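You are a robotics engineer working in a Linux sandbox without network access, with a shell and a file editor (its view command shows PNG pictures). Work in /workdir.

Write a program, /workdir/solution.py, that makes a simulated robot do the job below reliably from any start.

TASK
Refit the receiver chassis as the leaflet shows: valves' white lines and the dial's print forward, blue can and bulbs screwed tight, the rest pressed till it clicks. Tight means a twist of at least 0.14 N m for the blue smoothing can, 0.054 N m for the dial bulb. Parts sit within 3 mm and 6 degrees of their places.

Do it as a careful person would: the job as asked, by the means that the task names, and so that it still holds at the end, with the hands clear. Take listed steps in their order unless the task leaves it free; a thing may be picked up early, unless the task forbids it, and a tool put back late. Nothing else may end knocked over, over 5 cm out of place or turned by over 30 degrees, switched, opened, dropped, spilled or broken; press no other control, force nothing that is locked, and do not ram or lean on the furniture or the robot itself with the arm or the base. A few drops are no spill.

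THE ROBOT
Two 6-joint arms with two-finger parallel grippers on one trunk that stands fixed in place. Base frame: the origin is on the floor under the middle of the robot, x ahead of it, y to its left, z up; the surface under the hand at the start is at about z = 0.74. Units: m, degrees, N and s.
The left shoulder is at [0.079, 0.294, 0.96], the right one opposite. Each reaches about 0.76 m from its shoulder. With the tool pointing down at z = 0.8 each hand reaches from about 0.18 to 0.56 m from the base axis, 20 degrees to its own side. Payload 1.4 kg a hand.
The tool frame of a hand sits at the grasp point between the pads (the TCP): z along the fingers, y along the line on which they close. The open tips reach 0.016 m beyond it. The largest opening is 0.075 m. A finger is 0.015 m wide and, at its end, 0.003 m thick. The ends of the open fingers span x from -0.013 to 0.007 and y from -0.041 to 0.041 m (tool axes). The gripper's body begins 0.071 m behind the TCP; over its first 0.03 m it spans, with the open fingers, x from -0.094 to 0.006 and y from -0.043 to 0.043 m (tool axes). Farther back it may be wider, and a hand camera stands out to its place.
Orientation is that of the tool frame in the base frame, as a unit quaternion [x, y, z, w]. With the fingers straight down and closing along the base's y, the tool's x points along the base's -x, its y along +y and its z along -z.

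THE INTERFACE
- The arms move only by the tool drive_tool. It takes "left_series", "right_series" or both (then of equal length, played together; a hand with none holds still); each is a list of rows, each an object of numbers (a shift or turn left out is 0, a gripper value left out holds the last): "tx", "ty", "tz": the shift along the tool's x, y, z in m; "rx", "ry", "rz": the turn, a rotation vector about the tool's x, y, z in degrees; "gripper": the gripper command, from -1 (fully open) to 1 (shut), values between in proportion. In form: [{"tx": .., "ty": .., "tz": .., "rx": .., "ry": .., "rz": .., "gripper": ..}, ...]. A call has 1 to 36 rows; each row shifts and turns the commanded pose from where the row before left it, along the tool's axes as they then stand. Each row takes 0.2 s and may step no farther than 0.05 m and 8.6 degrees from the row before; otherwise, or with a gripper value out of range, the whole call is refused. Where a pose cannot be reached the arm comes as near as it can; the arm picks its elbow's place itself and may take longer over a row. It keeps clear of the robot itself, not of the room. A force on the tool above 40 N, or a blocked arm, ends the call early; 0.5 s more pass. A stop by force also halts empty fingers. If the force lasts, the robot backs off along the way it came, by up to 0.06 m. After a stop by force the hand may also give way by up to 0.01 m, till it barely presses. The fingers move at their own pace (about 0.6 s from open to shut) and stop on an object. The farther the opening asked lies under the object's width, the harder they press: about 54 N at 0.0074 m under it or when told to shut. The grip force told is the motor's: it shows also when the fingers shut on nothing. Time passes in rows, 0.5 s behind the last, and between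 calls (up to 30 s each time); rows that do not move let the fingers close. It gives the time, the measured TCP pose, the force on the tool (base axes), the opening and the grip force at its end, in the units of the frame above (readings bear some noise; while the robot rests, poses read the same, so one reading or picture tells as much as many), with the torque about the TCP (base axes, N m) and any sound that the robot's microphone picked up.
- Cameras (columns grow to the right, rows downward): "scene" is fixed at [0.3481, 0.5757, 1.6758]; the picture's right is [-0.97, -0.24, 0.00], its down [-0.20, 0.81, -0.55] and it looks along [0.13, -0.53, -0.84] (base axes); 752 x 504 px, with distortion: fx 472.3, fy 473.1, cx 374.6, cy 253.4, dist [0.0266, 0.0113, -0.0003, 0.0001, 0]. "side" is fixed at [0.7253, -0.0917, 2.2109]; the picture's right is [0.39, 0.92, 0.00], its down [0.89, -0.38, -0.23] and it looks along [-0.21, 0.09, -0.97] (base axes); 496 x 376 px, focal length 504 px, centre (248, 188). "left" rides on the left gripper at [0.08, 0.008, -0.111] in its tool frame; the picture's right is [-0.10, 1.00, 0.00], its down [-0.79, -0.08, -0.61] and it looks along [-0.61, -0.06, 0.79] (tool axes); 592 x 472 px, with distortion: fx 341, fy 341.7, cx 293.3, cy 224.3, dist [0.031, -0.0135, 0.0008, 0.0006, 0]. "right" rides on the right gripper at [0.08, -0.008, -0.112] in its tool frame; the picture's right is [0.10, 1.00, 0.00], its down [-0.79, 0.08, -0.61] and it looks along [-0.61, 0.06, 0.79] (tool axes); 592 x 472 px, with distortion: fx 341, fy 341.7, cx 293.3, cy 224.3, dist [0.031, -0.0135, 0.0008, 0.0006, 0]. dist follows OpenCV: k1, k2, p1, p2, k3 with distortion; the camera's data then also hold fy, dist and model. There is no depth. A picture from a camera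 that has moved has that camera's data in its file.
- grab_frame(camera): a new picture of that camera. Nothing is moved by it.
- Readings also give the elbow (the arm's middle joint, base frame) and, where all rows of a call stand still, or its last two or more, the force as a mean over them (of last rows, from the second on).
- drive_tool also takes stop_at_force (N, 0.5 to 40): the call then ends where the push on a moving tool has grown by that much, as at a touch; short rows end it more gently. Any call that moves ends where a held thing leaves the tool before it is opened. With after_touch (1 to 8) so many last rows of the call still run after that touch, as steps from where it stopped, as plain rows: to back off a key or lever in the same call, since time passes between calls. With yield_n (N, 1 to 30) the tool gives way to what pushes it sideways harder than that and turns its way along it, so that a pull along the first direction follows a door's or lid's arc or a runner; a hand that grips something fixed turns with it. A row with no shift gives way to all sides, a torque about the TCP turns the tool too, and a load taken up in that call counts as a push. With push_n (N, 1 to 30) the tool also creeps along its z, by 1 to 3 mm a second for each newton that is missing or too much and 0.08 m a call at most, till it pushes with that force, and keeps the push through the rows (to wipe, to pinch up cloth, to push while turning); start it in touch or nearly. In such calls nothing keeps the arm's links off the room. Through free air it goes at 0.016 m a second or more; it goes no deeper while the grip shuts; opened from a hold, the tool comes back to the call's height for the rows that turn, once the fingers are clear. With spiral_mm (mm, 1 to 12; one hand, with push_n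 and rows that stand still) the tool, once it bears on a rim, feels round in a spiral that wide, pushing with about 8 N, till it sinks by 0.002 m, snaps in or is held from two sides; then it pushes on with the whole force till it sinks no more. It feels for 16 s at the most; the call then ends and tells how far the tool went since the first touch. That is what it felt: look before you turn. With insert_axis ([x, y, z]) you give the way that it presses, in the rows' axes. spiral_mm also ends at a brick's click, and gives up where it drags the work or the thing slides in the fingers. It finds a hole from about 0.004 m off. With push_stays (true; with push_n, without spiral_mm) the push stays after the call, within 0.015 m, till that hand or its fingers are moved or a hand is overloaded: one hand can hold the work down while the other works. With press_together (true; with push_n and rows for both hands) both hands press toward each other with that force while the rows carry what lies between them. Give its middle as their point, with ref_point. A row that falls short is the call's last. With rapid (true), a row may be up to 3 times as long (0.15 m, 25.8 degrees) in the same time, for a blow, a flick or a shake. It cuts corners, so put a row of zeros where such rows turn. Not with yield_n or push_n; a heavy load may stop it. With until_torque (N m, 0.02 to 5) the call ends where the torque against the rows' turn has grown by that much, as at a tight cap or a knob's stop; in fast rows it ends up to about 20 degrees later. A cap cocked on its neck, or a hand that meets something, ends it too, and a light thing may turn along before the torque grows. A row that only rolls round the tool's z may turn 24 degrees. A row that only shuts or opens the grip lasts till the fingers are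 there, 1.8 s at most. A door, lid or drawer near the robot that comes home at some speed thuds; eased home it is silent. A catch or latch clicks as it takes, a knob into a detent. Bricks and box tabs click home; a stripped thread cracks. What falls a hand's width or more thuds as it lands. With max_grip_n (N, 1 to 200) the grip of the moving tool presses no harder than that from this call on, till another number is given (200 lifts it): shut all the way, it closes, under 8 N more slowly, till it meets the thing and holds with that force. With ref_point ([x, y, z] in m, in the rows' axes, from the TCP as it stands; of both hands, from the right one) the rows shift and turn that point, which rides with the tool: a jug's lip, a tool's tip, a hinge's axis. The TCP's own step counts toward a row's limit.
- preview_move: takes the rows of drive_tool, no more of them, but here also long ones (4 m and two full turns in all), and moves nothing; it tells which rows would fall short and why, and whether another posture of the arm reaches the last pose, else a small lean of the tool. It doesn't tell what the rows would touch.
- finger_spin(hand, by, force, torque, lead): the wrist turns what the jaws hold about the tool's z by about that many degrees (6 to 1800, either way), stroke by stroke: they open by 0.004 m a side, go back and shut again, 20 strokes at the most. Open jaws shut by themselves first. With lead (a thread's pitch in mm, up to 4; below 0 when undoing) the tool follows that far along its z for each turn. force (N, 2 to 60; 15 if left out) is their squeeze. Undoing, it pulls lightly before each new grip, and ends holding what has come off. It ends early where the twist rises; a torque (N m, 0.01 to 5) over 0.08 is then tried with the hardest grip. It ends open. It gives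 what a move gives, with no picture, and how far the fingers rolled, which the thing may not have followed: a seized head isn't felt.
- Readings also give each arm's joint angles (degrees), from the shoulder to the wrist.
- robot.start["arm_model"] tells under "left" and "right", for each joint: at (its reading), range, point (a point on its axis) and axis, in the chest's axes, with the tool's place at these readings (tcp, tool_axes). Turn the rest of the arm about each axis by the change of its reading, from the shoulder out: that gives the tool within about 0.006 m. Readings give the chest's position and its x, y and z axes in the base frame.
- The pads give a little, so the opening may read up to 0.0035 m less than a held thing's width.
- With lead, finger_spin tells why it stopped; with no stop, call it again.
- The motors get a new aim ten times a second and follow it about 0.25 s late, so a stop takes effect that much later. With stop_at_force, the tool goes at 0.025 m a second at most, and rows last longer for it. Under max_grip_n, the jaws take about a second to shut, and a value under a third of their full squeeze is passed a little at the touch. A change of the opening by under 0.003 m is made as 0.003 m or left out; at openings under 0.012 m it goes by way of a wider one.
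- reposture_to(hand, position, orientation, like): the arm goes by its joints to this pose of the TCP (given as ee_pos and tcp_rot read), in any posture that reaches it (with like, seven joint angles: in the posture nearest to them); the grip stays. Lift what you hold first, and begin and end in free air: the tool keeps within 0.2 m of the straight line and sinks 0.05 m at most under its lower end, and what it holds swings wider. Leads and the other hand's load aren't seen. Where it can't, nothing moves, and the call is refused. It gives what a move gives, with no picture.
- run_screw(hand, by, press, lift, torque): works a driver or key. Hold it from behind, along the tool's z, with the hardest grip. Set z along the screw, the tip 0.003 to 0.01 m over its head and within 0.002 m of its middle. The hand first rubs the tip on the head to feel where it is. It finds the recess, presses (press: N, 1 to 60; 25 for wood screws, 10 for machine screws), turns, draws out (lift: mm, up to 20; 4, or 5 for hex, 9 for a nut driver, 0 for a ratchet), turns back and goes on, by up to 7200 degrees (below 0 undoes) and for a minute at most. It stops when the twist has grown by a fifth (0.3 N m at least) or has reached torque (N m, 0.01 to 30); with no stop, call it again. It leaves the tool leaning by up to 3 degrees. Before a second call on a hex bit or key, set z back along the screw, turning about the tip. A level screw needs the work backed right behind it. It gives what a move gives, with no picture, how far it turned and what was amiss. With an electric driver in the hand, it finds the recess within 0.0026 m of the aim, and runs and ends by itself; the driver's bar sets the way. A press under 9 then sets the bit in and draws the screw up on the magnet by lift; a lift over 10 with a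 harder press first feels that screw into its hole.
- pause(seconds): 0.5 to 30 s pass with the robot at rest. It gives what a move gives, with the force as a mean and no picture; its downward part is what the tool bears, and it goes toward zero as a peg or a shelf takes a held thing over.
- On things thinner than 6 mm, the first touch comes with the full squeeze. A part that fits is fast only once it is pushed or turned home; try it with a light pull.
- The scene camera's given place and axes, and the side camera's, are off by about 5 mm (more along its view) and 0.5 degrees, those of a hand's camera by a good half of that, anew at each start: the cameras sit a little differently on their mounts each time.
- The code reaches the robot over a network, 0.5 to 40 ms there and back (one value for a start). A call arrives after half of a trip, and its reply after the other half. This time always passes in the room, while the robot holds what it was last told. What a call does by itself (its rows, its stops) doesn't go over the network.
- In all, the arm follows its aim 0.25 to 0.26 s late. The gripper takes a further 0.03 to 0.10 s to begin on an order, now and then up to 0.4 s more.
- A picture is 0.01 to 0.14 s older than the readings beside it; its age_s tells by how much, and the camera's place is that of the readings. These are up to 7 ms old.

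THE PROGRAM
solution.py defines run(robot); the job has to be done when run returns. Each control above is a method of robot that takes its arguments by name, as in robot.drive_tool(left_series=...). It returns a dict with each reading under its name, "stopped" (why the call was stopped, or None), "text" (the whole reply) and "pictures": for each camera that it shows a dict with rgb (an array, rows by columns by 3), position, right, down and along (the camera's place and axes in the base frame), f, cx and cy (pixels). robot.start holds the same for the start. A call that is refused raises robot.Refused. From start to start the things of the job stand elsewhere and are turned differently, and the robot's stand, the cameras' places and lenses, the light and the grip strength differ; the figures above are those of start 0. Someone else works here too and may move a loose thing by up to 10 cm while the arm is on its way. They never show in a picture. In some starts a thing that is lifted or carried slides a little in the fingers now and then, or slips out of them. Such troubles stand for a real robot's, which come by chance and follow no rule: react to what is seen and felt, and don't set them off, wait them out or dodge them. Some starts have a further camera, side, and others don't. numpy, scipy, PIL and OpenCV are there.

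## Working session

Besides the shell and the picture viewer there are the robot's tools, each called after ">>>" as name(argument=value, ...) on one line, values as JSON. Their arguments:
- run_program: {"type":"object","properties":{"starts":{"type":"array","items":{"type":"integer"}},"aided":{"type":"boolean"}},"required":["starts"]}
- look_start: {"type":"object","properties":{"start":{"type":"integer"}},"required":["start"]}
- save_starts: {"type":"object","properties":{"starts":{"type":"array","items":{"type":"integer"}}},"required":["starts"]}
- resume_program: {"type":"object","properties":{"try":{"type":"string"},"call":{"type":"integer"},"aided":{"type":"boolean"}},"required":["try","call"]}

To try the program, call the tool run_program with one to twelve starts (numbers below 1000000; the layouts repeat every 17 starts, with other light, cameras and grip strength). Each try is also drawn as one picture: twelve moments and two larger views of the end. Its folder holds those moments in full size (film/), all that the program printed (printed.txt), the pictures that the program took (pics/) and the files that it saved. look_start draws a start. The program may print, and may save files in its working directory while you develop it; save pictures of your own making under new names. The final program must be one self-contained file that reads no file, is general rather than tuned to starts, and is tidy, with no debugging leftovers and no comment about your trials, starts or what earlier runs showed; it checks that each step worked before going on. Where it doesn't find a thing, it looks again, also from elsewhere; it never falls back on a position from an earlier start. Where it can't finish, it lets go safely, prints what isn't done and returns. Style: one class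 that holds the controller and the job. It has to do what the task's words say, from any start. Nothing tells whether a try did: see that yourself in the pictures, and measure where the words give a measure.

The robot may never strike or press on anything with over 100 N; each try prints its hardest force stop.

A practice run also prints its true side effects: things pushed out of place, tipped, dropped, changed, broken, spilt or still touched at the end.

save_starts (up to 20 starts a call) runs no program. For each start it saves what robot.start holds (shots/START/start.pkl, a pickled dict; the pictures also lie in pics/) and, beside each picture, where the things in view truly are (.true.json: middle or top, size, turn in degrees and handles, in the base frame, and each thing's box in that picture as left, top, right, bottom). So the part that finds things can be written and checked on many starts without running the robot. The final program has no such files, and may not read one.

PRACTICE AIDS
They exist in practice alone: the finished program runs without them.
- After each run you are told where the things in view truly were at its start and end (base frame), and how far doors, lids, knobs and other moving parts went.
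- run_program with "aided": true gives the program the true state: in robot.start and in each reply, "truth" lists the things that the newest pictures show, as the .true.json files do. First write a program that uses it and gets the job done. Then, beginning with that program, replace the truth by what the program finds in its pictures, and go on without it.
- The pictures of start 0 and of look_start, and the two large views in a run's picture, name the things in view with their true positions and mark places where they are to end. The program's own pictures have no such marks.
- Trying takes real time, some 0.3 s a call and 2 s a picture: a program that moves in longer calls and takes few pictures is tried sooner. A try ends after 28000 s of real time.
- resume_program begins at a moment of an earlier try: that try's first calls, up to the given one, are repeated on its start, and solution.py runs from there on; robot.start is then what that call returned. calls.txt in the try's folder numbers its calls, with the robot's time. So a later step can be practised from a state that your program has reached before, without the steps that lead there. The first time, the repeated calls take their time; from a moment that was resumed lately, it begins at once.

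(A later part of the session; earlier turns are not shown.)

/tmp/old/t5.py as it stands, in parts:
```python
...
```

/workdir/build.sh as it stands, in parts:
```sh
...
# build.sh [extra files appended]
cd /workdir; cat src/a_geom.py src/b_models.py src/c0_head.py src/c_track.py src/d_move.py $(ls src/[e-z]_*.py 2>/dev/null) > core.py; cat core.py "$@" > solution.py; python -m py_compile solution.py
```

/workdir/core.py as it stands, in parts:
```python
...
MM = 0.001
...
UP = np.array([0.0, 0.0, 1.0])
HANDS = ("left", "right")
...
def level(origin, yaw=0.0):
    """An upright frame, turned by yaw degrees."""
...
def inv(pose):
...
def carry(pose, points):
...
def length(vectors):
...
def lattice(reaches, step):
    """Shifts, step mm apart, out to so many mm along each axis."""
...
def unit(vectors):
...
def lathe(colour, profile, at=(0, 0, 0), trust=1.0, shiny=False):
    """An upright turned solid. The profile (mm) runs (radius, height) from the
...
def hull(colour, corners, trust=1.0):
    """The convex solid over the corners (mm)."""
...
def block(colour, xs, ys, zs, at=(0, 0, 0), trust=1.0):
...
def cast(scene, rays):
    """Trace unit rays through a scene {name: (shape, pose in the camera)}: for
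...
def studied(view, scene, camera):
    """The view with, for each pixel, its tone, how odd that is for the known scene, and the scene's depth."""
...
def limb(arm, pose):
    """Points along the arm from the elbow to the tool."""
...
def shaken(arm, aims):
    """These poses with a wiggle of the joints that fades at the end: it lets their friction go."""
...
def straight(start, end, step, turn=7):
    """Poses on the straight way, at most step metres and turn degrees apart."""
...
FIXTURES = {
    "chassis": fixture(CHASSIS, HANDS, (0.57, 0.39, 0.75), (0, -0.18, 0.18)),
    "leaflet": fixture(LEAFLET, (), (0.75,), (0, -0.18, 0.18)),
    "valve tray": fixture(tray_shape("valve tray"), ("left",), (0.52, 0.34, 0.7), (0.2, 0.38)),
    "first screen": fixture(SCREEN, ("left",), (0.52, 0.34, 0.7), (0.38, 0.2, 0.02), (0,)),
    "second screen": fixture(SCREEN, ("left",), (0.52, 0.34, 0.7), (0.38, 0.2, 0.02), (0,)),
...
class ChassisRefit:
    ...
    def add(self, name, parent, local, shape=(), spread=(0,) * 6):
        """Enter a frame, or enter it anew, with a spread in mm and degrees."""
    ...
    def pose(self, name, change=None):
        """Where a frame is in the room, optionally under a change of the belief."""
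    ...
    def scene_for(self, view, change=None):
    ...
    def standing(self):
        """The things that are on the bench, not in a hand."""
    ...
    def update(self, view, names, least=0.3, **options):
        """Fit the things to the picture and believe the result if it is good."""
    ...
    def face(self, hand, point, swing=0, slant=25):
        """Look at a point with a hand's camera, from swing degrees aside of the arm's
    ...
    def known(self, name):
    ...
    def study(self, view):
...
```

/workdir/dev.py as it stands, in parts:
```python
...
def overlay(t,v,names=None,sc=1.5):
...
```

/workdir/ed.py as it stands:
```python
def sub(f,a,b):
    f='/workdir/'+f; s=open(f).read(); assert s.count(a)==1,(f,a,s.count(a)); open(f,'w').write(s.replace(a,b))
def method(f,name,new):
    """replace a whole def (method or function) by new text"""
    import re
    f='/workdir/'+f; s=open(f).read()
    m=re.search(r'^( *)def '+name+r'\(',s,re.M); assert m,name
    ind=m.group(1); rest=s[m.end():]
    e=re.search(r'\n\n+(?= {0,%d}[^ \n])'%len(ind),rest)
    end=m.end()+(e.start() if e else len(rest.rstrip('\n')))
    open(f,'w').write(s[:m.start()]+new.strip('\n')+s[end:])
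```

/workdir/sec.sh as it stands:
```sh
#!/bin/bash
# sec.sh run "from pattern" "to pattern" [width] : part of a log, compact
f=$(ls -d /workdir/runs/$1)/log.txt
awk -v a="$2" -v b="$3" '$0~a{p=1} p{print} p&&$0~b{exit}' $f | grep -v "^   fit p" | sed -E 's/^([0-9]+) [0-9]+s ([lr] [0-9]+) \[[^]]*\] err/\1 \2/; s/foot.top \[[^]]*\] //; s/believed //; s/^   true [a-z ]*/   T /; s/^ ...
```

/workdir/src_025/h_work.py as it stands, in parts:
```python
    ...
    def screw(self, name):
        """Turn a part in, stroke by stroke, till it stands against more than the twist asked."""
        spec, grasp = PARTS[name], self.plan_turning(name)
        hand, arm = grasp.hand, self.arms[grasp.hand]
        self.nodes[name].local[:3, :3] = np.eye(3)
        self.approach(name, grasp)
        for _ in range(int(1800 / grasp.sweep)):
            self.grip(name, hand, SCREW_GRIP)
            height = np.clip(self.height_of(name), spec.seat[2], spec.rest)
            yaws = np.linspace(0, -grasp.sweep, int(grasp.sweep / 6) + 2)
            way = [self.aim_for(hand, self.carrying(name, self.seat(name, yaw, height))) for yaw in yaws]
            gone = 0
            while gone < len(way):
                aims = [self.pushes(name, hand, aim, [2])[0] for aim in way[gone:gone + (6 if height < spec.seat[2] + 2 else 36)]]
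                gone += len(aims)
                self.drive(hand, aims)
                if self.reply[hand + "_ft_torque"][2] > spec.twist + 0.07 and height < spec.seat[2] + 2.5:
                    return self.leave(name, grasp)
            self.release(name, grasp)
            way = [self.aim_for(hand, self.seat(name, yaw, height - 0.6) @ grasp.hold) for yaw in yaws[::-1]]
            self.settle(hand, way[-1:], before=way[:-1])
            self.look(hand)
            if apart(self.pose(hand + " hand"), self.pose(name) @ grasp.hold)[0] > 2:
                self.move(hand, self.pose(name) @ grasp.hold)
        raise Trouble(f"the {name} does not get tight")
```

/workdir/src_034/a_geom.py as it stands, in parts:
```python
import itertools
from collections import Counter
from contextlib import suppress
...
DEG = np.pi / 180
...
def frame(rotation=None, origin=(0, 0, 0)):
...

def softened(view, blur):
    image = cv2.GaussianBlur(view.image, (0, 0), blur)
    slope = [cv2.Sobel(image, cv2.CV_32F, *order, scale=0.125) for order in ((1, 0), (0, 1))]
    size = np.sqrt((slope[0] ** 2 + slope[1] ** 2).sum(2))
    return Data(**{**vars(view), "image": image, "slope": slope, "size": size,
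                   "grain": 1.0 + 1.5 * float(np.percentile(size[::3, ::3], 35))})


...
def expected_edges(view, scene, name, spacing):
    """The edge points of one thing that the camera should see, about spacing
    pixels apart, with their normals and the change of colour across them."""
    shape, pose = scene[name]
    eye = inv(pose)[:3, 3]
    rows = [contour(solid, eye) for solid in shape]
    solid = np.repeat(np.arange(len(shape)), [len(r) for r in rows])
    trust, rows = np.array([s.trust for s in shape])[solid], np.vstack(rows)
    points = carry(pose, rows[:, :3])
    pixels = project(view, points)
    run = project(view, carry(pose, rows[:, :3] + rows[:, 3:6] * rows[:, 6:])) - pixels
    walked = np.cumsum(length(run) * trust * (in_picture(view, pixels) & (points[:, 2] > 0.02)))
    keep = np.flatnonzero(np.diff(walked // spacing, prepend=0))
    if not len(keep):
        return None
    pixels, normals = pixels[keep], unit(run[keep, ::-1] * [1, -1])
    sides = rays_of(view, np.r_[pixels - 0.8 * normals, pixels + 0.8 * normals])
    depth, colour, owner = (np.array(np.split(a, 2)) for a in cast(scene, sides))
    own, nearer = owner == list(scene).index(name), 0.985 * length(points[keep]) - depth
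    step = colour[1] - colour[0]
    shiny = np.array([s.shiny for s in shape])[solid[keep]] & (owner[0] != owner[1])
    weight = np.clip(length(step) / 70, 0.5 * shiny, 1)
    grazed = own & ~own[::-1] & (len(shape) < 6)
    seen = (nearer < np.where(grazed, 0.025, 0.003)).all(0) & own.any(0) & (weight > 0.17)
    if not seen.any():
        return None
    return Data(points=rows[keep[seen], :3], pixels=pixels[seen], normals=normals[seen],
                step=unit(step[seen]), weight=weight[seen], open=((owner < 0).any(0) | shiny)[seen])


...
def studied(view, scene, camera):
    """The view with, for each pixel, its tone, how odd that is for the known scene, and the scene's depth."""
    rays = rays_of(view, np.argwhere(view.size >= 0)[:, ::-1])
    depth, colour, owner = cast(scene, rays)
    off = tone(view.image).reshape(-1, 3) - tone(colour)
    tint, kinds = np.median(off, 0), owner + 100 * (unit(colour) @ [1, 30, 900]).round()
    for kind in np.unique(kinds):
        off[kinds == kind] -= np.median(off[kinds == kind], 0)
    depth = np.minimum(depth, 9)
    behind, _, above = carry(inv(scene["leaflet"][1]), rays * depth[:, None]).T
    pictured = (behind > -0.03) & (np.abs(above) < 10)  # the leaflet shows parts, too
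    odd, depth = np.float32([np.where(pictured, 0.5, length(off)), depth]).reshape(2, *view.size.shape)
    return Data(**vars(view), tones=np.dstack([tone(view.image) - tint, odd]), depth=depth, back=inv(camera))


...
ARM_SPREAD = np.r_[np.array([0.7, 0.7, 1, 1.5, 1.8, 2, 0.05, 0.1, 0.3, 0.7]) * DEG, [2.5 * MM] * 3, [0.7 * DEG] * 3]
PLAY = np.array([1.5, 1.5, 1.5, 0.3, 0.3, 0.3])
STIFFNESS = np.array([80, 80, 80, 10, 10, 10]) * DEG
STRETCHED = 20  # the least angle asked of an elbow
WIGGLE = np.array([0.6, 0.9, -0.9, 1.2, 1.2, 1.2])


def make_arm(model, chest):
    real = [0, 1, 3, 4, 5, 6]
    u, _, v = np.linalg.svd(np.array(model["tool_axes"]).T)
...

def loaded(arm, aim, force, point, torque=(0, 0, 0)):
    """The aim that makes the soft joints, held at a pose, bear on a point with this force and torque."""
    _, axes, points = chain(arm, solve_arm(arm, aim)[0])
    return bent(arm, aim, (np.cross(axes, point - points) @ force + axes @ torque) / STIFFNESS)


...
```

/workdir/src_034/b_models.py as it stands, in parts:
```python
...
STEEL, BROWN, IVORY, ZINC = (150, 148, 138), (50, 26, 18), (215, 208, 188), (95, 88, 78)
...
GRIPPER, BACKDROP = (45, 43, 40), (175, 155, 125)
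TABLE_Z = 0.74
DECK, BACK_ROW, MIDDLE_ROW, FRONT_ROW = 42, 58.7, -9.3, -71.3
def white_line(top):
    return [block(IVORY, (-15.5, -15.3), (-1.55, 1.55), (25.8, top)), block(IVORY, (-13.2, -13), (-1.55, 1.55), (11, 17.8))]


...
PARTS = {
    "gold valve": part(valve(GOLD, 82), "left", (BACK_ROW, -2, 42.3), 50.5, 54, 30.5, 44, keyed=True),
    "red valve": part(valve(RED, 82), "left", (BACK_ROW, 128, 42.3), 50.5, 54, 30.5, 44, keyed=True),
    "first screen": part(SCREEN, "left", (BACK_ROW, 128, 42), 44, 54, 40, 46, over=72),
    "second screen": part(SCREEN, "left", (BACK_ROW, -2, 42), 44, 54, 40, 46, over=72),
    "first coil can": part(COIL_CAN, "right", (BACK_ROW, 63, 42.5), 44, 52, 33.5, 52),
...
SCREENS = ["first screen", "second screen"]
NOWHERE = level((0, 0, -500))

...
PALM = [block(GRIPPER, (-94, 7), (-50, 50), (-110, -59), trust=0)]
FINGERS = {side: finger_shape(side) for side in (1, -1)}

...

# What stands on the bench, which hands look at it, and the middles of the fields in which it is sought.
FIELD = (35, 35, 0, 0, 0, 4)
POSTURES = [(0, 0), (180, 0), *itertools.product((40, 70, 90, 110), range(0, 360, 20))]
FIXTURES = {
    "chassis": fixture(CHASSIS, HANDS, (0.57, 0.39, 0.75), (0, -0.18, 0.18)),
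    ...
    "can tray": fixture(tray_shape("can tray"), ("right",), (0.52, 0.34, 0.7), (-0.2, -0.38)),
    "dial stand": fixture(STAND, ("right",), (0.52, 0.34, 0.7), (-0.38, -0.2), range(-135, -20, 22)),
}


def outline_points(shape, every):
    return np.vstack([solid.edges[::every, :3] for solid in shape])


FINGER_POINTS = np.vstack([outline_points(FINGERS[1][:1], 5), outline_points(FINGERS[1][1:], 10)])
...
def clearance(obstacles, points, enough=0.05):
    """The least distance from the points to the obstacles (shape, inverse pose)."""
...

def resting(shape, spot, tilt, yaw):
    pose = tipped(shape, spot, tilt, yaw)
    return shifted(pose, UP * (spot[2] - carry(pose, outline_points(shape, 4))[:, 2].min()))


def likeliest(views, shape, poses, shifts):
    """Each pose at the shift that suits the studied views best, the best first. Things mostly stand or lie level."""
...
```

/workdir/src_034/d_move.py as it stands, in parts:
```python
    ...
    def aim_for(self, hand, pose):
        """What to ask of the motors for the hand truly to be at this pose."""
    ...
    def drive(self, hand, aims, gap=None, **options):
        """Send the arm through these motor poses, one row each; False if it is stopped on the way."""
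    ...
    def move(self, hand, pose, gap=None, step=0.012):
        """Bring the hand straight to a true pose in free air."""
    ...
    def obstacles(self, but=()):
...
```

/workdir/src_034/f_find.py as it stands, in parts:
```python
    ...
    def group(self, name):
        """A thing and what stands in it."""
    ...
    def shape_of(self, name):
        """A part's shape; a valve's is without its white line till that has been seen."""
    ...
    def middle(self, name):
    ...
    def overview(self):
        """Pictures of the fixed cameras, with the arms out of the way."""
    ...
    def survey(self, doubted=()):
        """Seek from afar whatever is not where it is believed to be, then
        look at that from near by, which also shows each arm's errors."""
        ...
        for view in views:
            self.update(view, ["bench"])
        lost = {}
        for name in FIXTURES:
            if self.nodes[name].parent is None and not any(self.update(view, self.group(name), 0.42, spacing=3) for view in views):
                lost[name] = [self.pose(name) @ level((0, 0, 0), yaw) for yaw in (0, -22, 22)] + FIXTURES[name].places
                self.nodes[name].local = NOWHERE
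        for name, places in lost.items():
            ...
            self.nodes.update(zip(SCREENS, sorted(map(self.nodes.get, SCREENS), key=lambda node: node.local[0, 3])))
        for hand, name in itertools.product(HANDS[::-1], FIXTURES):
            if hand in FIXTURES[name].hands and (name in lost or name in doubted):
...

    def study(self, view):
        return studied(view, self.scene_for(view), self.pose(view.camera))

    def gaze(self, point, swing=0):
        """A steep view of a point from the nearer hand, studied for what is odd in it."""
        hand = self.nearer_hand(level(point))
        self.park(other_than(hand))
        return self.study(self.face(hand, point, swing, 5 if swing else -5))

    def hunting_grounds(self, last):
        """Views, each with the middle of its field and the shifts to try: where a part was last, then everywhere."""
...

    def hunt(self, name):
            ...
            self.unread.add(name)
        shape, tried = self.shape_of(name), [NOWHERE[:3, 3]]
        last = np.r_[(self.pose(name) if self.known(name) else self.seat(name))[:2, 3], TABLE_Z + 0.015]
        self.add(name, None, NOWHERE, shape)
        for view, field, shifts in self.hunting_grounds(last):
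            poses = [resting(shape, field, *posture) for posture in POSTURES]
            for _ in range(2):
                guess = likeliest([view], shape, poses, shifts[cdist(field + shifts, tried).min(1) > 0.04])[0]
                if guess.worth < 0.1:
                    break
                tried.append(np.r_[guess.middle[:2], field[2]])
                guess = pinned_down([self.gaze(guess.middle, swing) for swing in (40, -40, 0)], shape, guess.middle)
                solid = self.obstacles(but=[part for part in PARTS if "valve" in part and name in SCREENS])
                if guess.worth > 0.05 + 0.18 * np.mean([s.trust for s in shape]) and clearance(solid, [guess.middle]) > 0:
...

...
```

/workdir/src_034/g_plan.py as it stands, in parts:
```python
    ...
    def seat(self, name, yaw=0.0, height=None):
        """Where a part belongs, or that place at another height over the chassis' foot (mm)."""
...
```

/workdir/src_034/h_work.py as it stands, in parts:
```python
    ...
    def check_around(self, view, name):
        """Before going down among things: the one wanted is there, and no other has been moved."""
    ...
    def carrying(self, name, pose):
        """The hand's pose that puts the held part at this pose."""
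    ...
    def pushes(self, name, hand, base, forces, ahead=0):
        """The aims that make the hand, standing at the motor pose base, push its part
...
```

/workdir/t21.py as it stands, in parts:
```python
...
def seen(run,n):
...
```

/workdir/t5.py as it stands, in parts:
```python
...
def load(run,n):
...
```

```bash
cd /workdir && ls runs/034_start21/my | sed -n '/p5[3-4]/p' | tr '\n' ' '; cat > t27.py <<'E'
from t21 import *
run,n,name=sys.argv[1],int(sys.argv[2]),sys.argv[3]
s,v=seen(run,n); S=s.study(v)
print([ (t['name'],t['centre'],t['tilt']) for t in s.robot.truth if name.split()[-2] in t['name']], s.known(name), {k:s.known(k) for k in FIXTURES})
o=overlay(s,v,sc=1.3); odd=cv2.resize(np.clip(S.tones[...,3]*80,0,255).astype(np.uint8),o.shape[1::-1])[::-1,::-1]
cv2.imwrite('v/a.png',np.hstack([o,np.dstack([odd]*3)]))
E
python t27.py 034_start21 540 "grey valve"; ./sec.sh 034_start21 "INJECT grey" "PINNED" 150 | grep -E "SEEK|===|INJ|TROUB" | head -30
```

```text
p531.pkl p533.pkl p535.pkl p537.pkl p539.pkl p541.pkl p543.pkl p545.pkl p547.pkl p549.pkl INJECT grey valve 10 24 [543 155 858]
TROUBLE <run_path>.Trouble: the grey valve is not in the fingers
=== draw_back (call 512)
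SEEK first screen scene camera False [-0 0] -.0
SEEK first screen side camera True [502 118] -.0
SEEK first screen left camera False [502 118] -.0
SEEK first screen left camera False [0 0] .0
SEEK first screen left camera False [0 -0] .0
SEEK first screen left camera False [-0 0] .0
SEEK first screen left camera False [0 -0] -.0
SEEK first screen left camera False [0 -0] -.0
SEEK first screen left camera False [-0 -0] -.0
SEEK first screen left camera False [0 -0] -.0
SEEK first screen left camera False [-0 0] -.0
SEEK first screen left camera False [0 -0] -.0
=== fetch grey valve (call 539)
=== hunt grey valve (call 539)Traceback (most recent call last):
  File "/workdir/t27.py", line 3, in <module>
    s,v=seen(run,n); S=s.study(v)
        ~~~~^^^^^^^
  File "/workdir/t21.py", line 4, in seen
    s,v=load(run,n); s.picture=lambda c:v; s.robot.pause=None
        ~~~~^^^^^^^
  File "/workdir/t5.py", line 4, in load
    d=pickle.load(open(f'runs/{run}/my/p{n:03d}.pkl','rb'))
                  ~~~~^^^^^^^^^^^^^^^^^^^^^^^^^^^^^^^^^^^^
FileNotFoundError: [Errno 2] No such file or directory: 'runs/034_start21/my/p540.pkl'
```

View /workdir/v/a.png

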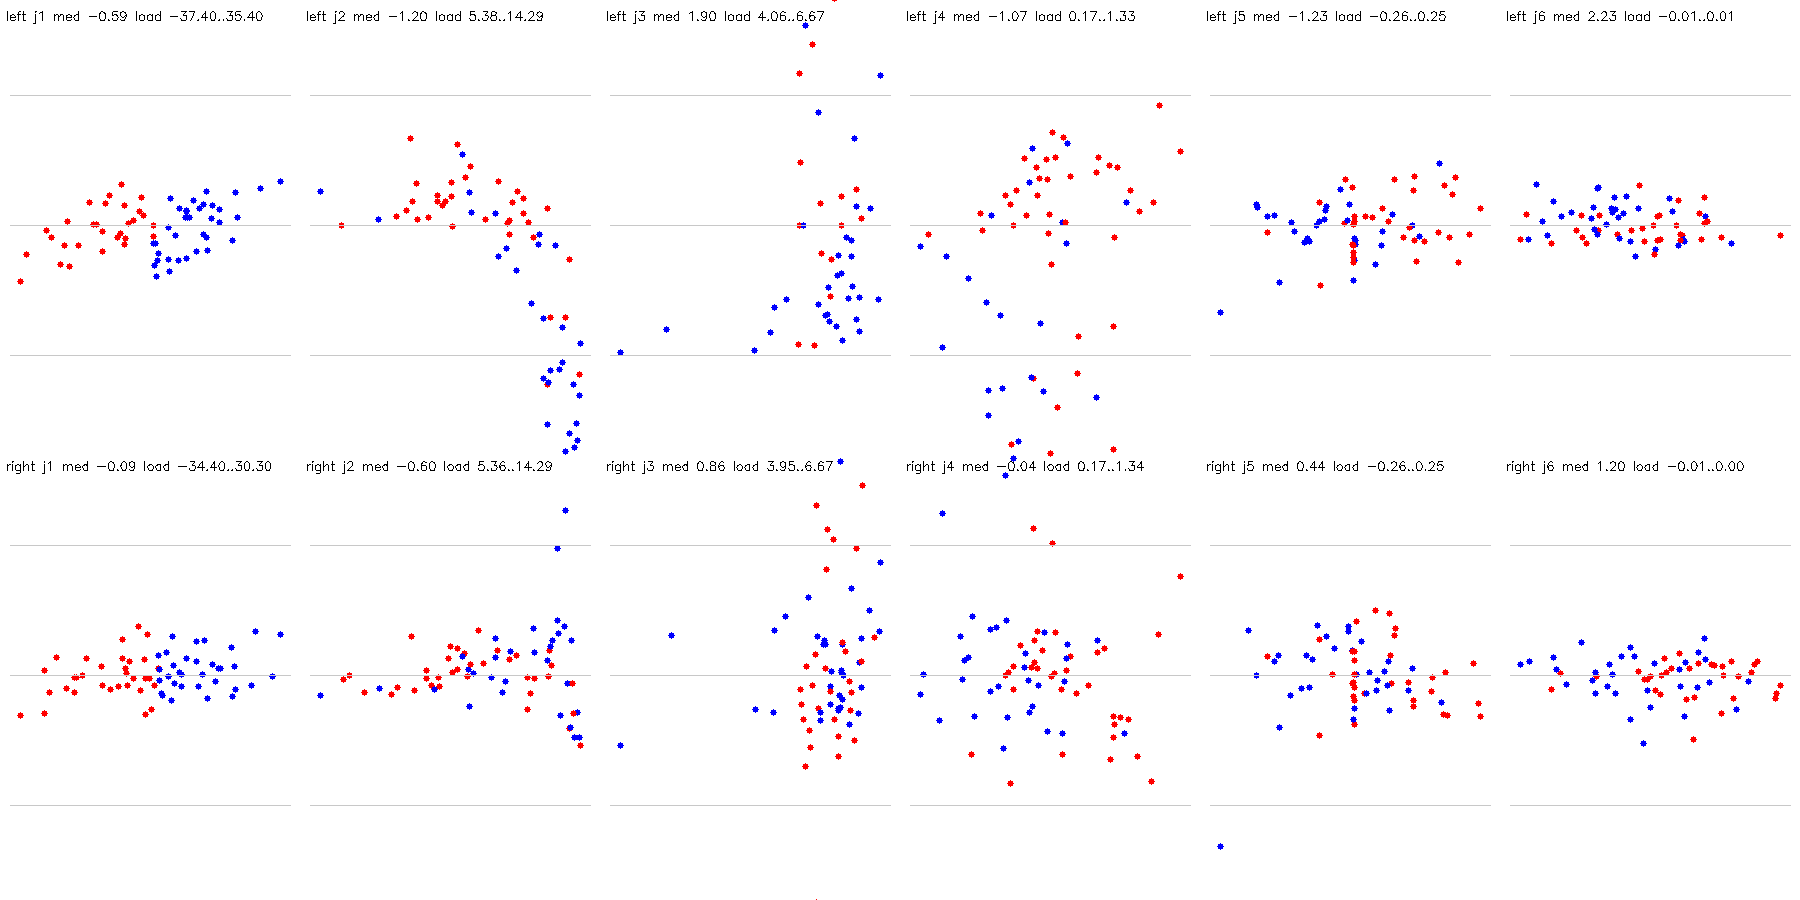

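```bash
cd /workdir && python t27.py 034_start21 541 "grey valve"; grep -E "FAILED|INJECT" runs/034_start21/{log,printed}.txt | cut -c1-100
```

```text
[('grey valve', [0.54, 0.157, 0.848], 0)] False {'chassis': True, 'leaflet': True, 'valve tray': True, 'first screen': False, 'second screen': True, 'can tray': True, 'dial stand': True}
runs/034_start21/log.txt:INJECT first screen 2 23 [499 377 799]
runs/034_start21/log.txt:INJECT second coil can 9 25 [604 -196 859]
runs/034_start21/log.txt:INJECT grey valve 10 24 [543 155 858]
runs/034_start21/printed.txt:FAILED first screen
```

View /workdir/v/a.png

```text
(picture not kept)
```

```bash
cd /workdir && python - <<'E'
from ed import *
method('src/f_find.py','study','''
    def study(self, view):
        camera, scene = self.pose(view.camera), self.scene_for(view)
        if not view.camera.startswith(HANDS):
            for k, point in enumerate(np.vstack([limb(arm, arm.read) for arm in self.arms.values()])[::2]):
                scene[k] = LIMB, inv(camera) @ level(point)
        return studied(view, scene, camera)
''')
method('src/f_find.py','hunting_grounds','''
    def ground(self, middle, reaches, step):
        """Spots over a field of the bench, each on top of whatever is known to stand there."""
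        eye = level((*middle[:2], TABLE_Z + 9))
        rays = unit(lattice((*reaches, 0), step) - 9 * UP)
        depth = cast({name: (self.nodes[name].shape, inv(eye) @ self.pose(name)) for name in self.standing()}, rays)[0]
        spots = carry(eye, rays * np.minimum(depth, -9 / rays[:, 2])[:, None])
        return spots[spots[:, 2] < TABLE_Z + 0.115]

    def hunting_grounds(self, last):
        """Views, each with the spots to try in it: around where a part was last, then everywhere."""
        for swing in (0, 60 if last[1] > 0 else -60):
            yield self.gaze(last, swing), self.ground(last, (130, 130), 5)
        for view in map(self.study, self.overview()):
            for y in sorted((-0.24, 0.3), key=lambda y: abs(y - last[1])):
                yield view, self.ground((0.5, y), (270, 1000 * abs(y) + 30), 7)
        fields = lattice((200, 400, 0), 200) + (0.54, 0.03, last[2])
        for field in sorted(fields, key=lambda field: length(field - last)):
            yield self.gaze(field), self.ground(field, (130, 130), 5)
''')
sub('src/f_find.py','''        for view, field, shifts in self.hunting_grounds(last):
            poses = [resting(shape, field, *posture) for posture in POSTURES]
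            for _ in range(2):
                guess = likeliest([view], shape, poses, shifts[cdist(field + shifts, tried).min(1) > 0.04])[0]
                if guess.worth < 0.1:
                    break
                tried.append(np.r_[guess.middle[:2], field[2]])
''','''        poses = [resting(shape, 0.005 * UP, *posture) for posture in POSTURES]
        for view, spots in self.hunting_grounds(last):
            for _ in range(2):
                spots = spots[cdist(spots[:, :2], tried).min(1) > 0.04]
                field = np.r_[spots.mean(0)[:2], TABLE_Z]
                guess = likeliest([view], shape, level(field) @ poses, spots - field)[0]
                if guess.worth < 0.1:
                    break
                tried.append(guess.middle[:2])
''')
sub('src/f_find.py','[NOWHERE[:3, 3]]','[NOWHERE[:2, 3]]')
sub('src/b_models.py','''FINGERS = {side''','''LIMB = [block(GRIPPER, (-60, 60), (-60, 60), (-60, 60), trust=0)]
FINGERS = {side''')
E
./build.sh src/zz_run.txt
cat > t28.py <<'E'
from t21 import *
sh=lambda n:PARTS[n].shape[:-2] if 'valve' in n else PARTS[n].shape
def first(view,shape,spots,c):
    poses=[resting(shape,0.005*UP,*p) for p in POSTURES]; out=[]; tried=[np.zeros(2)]
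    for _ in range(2):
        spots=spots[cdist(spots[:,:2],tried).min(1)>.04]; f=np.r_[spots.mean(0)[:2],TABLE_Z]
        g=likeliest([view],shape,level(f)@poses,spots-f)[0]; tried.append(g.middle[:2]); d=length(g.middle-c)*1000
        out.append('%.2f d%.0f'%(g.worth,d))
        if d<35: break
    return ','.join(out)
run=sys.argv[1]
R=pickle.load(open(f'runs/{run}/drops.pkl','rb')) if run<'034' else [dict(name='grey valve',truth=dict(centre=[.54,.157,.848],tilt=0),pics=[541],scene=None,last=[.543,.155])]
for r in R:
    name=r['name']; c=np.array(r['truth']['centre']); t=time.time()
    if 'dial' in name: continue
    s,v=seen(run,r['pics'][0]); s.add(name,None,NOWHERE,sh(name)); a=first(s.study(v),sh(name),s.ground(r['last'],(130,130),5),c); b=''
    if r['scene']:
        s,v=load(run,r['scene']); s.add(name,None,NOWHERE,sh(name)); y=.3 if c[1]>0 else -.24; b=first(s.study(v),sh(name),s.ground((.5,y),(270,abs(y)*1000+30),7),c)
    print(name,r['truth']['tilt'],fm(c*1000,0),'roll %.0f'%(length(c[:2]-r['last'])*1000),'| near',a,'| far',b,'%.0fs'%(time.time()-t),flush=True)
E
(python t28.py 032_start15 > /tmp/a 2>&1; python t28.py 034_start21 >> /tmp/a 2>&1) & python t28.py 032_start16 > /tmp/b 2>&1; wait; cat /tmp/a /tmp/b
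```

```text
gold valve 36 [515 166 785] roll 22 | near 0.46 d25 | far 0.55 d6 28s
red valve 39 [548 170 786] roll 24 | near 0.54 d27 | far 0.30 d9 21s
first screen 0 [611 258 771] roll 13 | near 0.44 d10 | far 0.84 d9 29s
second screen 0 [522 -18 813] roll 12 | near 0.15 d58,0.11 d139 | far 0.20 d335,0.18 d14 44s
first coil can 0 [666 -112 861] roll 9 | near 0.14 d10 | far 0.72 d10 20s
grey valve 94 [607 34 797] roll 39 | near 0.44 d8 | far 0.28 d212,0.25 d15 37s
blue can 90 [606 -276 770] roll 39 | near 0.54 d6 | far 0.51 d26 19s
tuning drum 0 [422 287 758] roll 10 | near 0.43 d17 | far 0.67 d21 30s
voltage plug 0 [528 -222 766] roll 11 | near 0.56 d12 | far 0.61 d9 23s
first bulb 83 [499 -237 761] roll 17 | near 0.49 d7 | far 0.41 d29 21s
second bulb 83 [394 -294 747] roll 118 | near 0.50 d123,0.19 d185 | far 0.48 d17 29s
grey valve 0 [540 157 848] roll 4 | near 0.17 d84,0.15 d52 | far  11s
gold valve 93 [645 213 755] roll 105 | near 0.46 d8 | far 0.59 d6 28s
red valve 93 [528 235 770] roll 33 | near 0.40 d7 | far 0.36 d10 22s
first screen 90 [444 661 760] roll 311 | near 0.12 d238,0.11 d434 | far 0.18 d537,0.19 d450 51s
second screen 90 [631 330 760] roll 95 | near 0.36 d13 | far 0.95 d7 27s
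first coil can 90 [527 -199 771] roll 93 | near 0.34 d18 | far 0.41 d22 23s
second coil can 108 [584 -293 765] roll 47 | near 0.62 d121,0.32 d8 | far 0.66 d8 27s
glass valve 112 [599 280 765] roll 45 | near 0.22 d42,0.18 d19 | far 0.18 d27 15s
grey valve 90 [528 76 797] roll 46 | near 0.24 d10 | far 0.46 d282,0.34 d218 32s
blue can 91 [512 -284 770] roll 36 | near 0.70 d7 | far 0.56 d11 17s
tuning drum 0 [426 290 758] roll 4 | near 0.37 d14 | far 1.13 d19 28s
voltage plug 90 [393 -122 751] roll 109 | near 0.25 d6 | far 0.74 d19 20s
first bulb 1 [406 -224 762] roll 5 | near 0.27 d8 | far 0.42 d12 18s
second bulb 81 [453 -228 760] roll 14 | near 0.43 d8 | far 0.41 d47,0.41 d21 25s
```

```bash
cd /workdir && python - <<'E'
from ed import *
sub('src/a_geom.py','''        off[kinds == kind] -= np.median(off[kinds == kind], 0)
''','''        off[kinds == kind] -= np.clip(np.median(off[kinds == kind], 0), tint - 1.5, tint + 1.5)
''')
E
./build.sh src/zz_run.txt
(python t28.py 032_start15 > /tmp/a 2>&1; python t28.py 034_start21 >> /tmp/a 2>&1) & python t28.py 032_start16 > /tmp/b 2>&1; wait; cat /tmp/a /tmp/b | sed -E 's/ [0-9]+ \[.*roll [0-9]+//; s/ [0-9]+s$//'
```

```text
gold valve | near 0.46 d25 | far 0.55 d6
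red valve | near 0.54 d27 | far 0.30 d9
first screen | near 0.44 d10 | far 0.84 d9
second screen | near 0.15 d58,0.11 d139 | far 0.27 d69,0.21 d335
first coil can | near 0.14 d10 | far 0.72 d10
grey valve | near 0.44 d8 | far 0.28 d212,0.26 d15
blue can | near 0.54 d6 | far 0.51 d26
tuning drum | near 0.43 d17 | far 0.67 d21
voltage plug | near 0.56 d12 | far 0.61 d9
first bulb | near 0.49 d7 | far 0.41 d29
second bulb | near 0.50 d123,0.19 d185 | far 0.48 d17
grey valve | near 0.34 d39,0.18 d84 | far 
gold valve | near 0.46 d8 | far 0.59 d6
red valve | near 0.41 d7 | far 0.36 d10
first screen | near 0.12 d238,0.11 d434 | far 0.25 d537,0.19 d450
second screen | near 0.36 d13 | far 0.95 d7
first coil can | near 0.34 d18 | far 0.41 d22
second coil can | near 0.62 d121,0.32 d8 | far 0.66 d8
glass valve | near 0.22 d42,0.18 d19 | far 0.18 d27
grey valve | near 0.24 d10 | far 0.46 d282,0.34 d218
blue can | near 0.70 d7 | far 0.56 d11
tuning drum | near 0.37 d14 | far 1.13 d19
voltage plug | near 0.25 d6 | far 0.74 d19
first bulb | near 0.27 d8 | far 0.42 d12
second bulb | near 0.43 d8 | far 0.41 d47,0.41 d21
```

```bash
cd /workdir && python - <<'E'
from ed import *
f='src/a_geom.py'
sub(f,'import itertools\nfrom coll','''"""Refit a valve receiver's chassis with two soft-jointed arms.

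Simple solid models of the things are fitted to the edges in the pictures. One
Kalman filter turns these fits into the places of the things, of the parts in
the fingers and of the hands themselves, whose readings are off. The parts are
then fitted in the leaflet's order: each is lined up by sight, set in lightly,
and pressed till it is heard to click or turned till the twist has grown.
"""

import itertools
from coll''')
sub(f,'''def loaded(arm, aim, force, point, torque=(0, 0, 0)):
    """The aim that makes the soft joints, held at a pose, bear on a point with this force and torque."""''','''def loaded(arm, aim, force, point):
    """The aim that makes the soft joints, held at a pose, bear on a point with this force."""''')
sub(f,'(np.cross(axes, point - points) @ force + axes @ torque) / STIFFNESS','np.cross(axes, point - points) @ force / STIFFNESS')
sub(f,'''    grazed = own & ~own[::-1] & (len(shape) < 6)
''','''    grazed = own & ~own[::-1] & (len(shape) < 6)  # a simple shape does not hide its own outline
''')
sub(f,'''PLAY = np.array([1.5, 1.5, 1.5, 0.3, 0.3, 0.3])
STIFFNESS = np.array([80, 80, 80, 10, 10, 10]) * DEG
''','''PLAY = np.array([1.5, 1.5, 1.5, 0.3, 0.3, 0.3])  # mm and degrees by which a hand strays beyond that
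STIFFNESS = np.array([80, 80, 80, 10, 10, 10]) * DEG  # N m for each degree that a joint is held back
''')
sub(f,'''1.2, 1.2, 1.2])


def make_arm(model, chest):
''','''1.2, 1.2, 1.2])  # degrees that free each joint of its friction


def make_arm(model, chest):
    """An arm's six moving joints, in the base frame."""
''')
sub(f,'''def softened(view, blur):
''','''def softened(view, blur):
    """The view, blurred by so many pixels, with its gradients and its grain."""
''')
f='src/b_models.py'
sub(f,'''    return [block(IVORY, (-15.5, -15.3), (-1.55, 1.55), (25.8, top)), block(''','''    return [block(IVORY, (-15.5, -15.3), (-1.55, 1.55), (25.8, top)),
            block(''')
sub(f,'''# What stands on the bench, which hands look at it, and the middles of the fields in which it is sought.
FIELD = (35, 35, 0, 0, 0, 4)
POSTURES = [(0, 0), (180, 0), *itertools.product((40, 70, 90, 110), range(0, 360, 20))]
FIXTURES = {''','''# What stands on the bench, which hands look at it, and the middles of the fields in which it is sought.
FIXTURES = {''')
sub(f,'''range(-135, -20, 22)),
}
''','''range(-135, -20, 22)),
}
FIELD = (35, 35, 0, 0, 0, 4)  # mm and degrees: the spread of one such field
POSTURES = [(0, 0), (180, 0), *itertools.product((40, 70, 90, 110), range(0, 360, 20))]  # tilt and yaw after a fall


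# ---------------------------------------------------------------- room and stray things
''')
sub(f,'''# ---------------------------------------------------------------- room and stray things


def''','''# ---------------------------------------------------------------- room and stray things

def''')
sub(f,'''def resting(shape, spot, tilt, yaw):
''','''def resting(shape, spot, tilt, yaw):
    """The pose of a tilted thing that rests on a spot."""
''')
f='src/f_find.py'
sub(f,'''            if self.nodes[name].parent is None and not any(self.update(view, self.group(name), 0.42, spacing=3) for view in views):
''','''            loose = self.nodes[name].parent is None and name not in self.astray
            if loose and not any(self.update(view, self.group(name), 0.42, spacing=3) for view in views):
''')
E
./build.sh src/zz_run.txt; for f in src/*.py; do awk -v f=$f 'length > 120 {print f": "$0}' $f; done
```

```text
src/b_models.py: BLUE_CAN = [lathe(ZINC, [(0, 0), (6.5, 0), (8.5, 2), (8.5, 9.5, BLUE), (15.8, 9.7), (15.8, 67), (13, 70, STEEL), (0, 70)])]
src/b_models.py: LEAFLET = [hull((205, 190, 165), [(x, y, z) for y in (-212, 212) for x, z in ((0, 2), (3, 0), (146, 262), (149, 260))], 0.3)]
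src/b_models.py:         return lathe(colour, [(outer, DECK), (outer, top), (inner + 1.3, top), (inner, top - 1.3), (inner, DECK + 0.2), *floor],
src/c0_head.py:                 self.add(child, name, level(np.r_[hole, HOLE_FLOOR] * MM), self.shape_of(child), (0.6, 0.6, 0, 0.5, 0.5, 0))
src/f_find.py:                 if guess.worth > 0.05 + 0.18 * np.mean([s.trust for s in shape]) and clearance(solid, [guess.middle]) > 0:
src/f_find.py:             self.add(name, node.parent, node.local @ level((0, 0, 0), best), PARTS[name].shape, (1, 1, 0.3, 0.7, 0.7, 4))
src/g_plan.py:             take, put = ((np.minimum(taking, putting) - hidden).argmax(),) * 2 if keyed else (taking.argmax(), putting.argmax())
src/g_plan.py:         plan = partial(self.plan, name, goal=self.seat(name), keyed=spec.keyed, rise=(spec.rim + spec.over - spec.seat[2] + 10) * MM)
src/g_plan.py:         spots = [np.array([x, y * np.sign(shoulder[1]), TABLE_Z]) for x, y in ((0.32, 0.05), (0.3, 0.13), (0.32, -0.05))]
src/h_work.py:         self.check_around(self.face(other, carry(self.pose(name), UP * 0.01), 15 if other == "left" else -15), "chassis")
src/h_work.py:             self.move(grasp.hand, self.carrying(name, self.seat(name, 0, height) @ level(np.r_[aside, 0] * MM, grasp.yaw)))
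src/h_work.py:             self.drive(hand, straight(arm.aim, base, 0.002) + [base] + shaken(arm, self.pushes(name, hand, base, (0.5, 1, 2))))
src/h_work.py:             way = [self.pushes(name, hand, self.aim_for(hand, self.carrying(name, self.seat(name, yaw, height))), [2])[0]
```

```bash
cd /workdir && python - <<'E'
from ed import *
f='src/b_models.py'
sub(f,'(15.8, 9.7), (15.8, 67), (13, 70, STEEL)','(15.8, 9.7), (15.8, 67),\n                         (13, 70, STEEL)')
sub(f,'LEAFLET = [hull((205, 190, 165), [(x','LEAFLET = [hull((205, 190, 165),\n                [(x')
sub(f,'''        return lathe(colour, [(outer, DECK), (outer, top), (inner + 1.3, top), (inner, top - 1.3), (inner, DECK + 0.2), *floor],
                     PARTS[name].seat[:2] + (0,))''','''        profile = [(outer, DECK), (outer, top), (inner + 1.3, top), (inner, top - 1.3), (inner, DECK + 0.2), *floor]
        return lathe(colour, profile, PARTS[name].seat[:2] + (0,))''')
sub('src/c0_head.py','self.shape_of(child), (0.6','self.shape_of(child),\n                         (0.6')
f='src/f_find.py'
sub(f,'''        lost = {}
        for name in FIXTURES:
            loose = self.nodes[name].parent is None and name not in self.astray
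            if loose and not any(''','''        lost, loose = {}, [name for name in FIXTURES if self.nodes[name].parent is None and name not in self.astray]
        for name in loose:
            if not any(''')
sub(f,'itertools.product(HANDS[::-1], FIXTURES)','itertools.product(HANDS[::-1], loose)')
sub(f,'''guess.worth > 0.05 + 0.18 * np.mean([s.trust for s in shape]) and''','''guess.worth > enough and''')
sub(f,'''        for view, spots in self.hunting_grounds(last):
''','''        enough = 0.05 + 0.18 * np.mean([solid.trust for solid in shape])
        for view, spots in self.hunting_grounds(last):
''')
sub(f,'''                solid = self.obstacles(but=[part for part in PARTS if "valve" in part and name in SCREENS])''','''                others = self.obstacles(but=[other for other in PARTS if "valve" in other and name in SCREENS])''')
sub(f,'clearance(solid, [guess','clearance(others, [guess')
sub(f,'PARTS[name].shape, (1, 1, 0.3,','PARTS[name].shape,\n                     (1, 1, 0.3,')
f='src/g_plan.py'
sub(f,'''            take, put = ((np.minimum(taking, putting) - hidden).argmax(),) * 2 if keyed else (taking.argmax(), putting.argmax())
''','''            take, put = taking.argmax(), putting.argmax()
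            if keyed:
                take = put = (np.minimum(taking, putting) - hidden).argmax()
''')
sub(f,'''keyed=spec.keyed, rise=(spec''','''keyed=spec.keyed,
                       rise=(spec''')
sub(f,'''        spots = [np.array([x, y * np.sign(shoulder[1]), TABLE_Z]) for x, y in ((0.32, 0.05), (0.3, 0.13), (0.32, -0.05))]
''','''        spots = [np.array([x, y * np.sign(shoulder[1]), TABLE_Z]) for x, y in HANDY_SPOTS]
''')
sub('src/b_models.py','''NOWHERE = level''','''HANDY_SPOTS = ((0.32, 0.05), (0.3, 0.13), (0.32, -0.05))  # where both arms reach the mat with ease
NOWHERE = level''')
f='src/h_work.py'
sub(f,'''        self.check_around(self.face(other, carry(self.pose(name), UP * 0.01), 15 if other == "left" else -15), "chassis")
''','''        view = self.face(other, carry(self.pose(name), UP * 0.01), 15 if other == "left" else -15)
        self.check_around(view, "chassis")
''')
sub(f,'''            self.move(grasp.hand, self.carrying(name, self.seat(name, 0, height) @ level(np.r_[aside, 0] * MM, grasp.yaw)))
''','''            goal = self.seat(name, 0, height) @ level(np.r_[aside, 0] * MM, grasp.yaw)
            self.move(grasp.hand, self.carrying(name, goal))
''')
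sub(f,'''            self.drive(hand, straight(arm.aim, base, 0.002) + [base] + shaken(arm, self.pushes(name, hand, base, (0.5, 1, 2))))
''','''            jiggle = shaken(arm, self.pushes(name, hand, base, (0.5, 1, 2)))
            self.drive(hand, straight(arm.aim, base, 0.002) + [base] + jiggle)
''')
sub(f,'''            way = [self.pushes(name, hand, self.aim_for(hand, self.carrying(name, self.seat(name, yaw, height))), [2])[0]
                   for yaw in yaws]
''','''            way = [self.aim_for(hand, self.carrying(name, self.seat(name, yaw, height))) for yaw in yaws]
            way = [self.pushes(name, hand, aim, [2])[0] for aim in way]
''')
E
tail -c 100 src/c_track.py | cat -A | tail -2; head -2 src/d_move.py; sed -i '1i\\' src/d_move.py; ./build.sh dev.py x1.py xfull.py
```

```text
        return self.refine(view, edges, best.change, (4, 3, 2.5)) if edges else None$
$
    # ------------------------------------------------------------ moving
```

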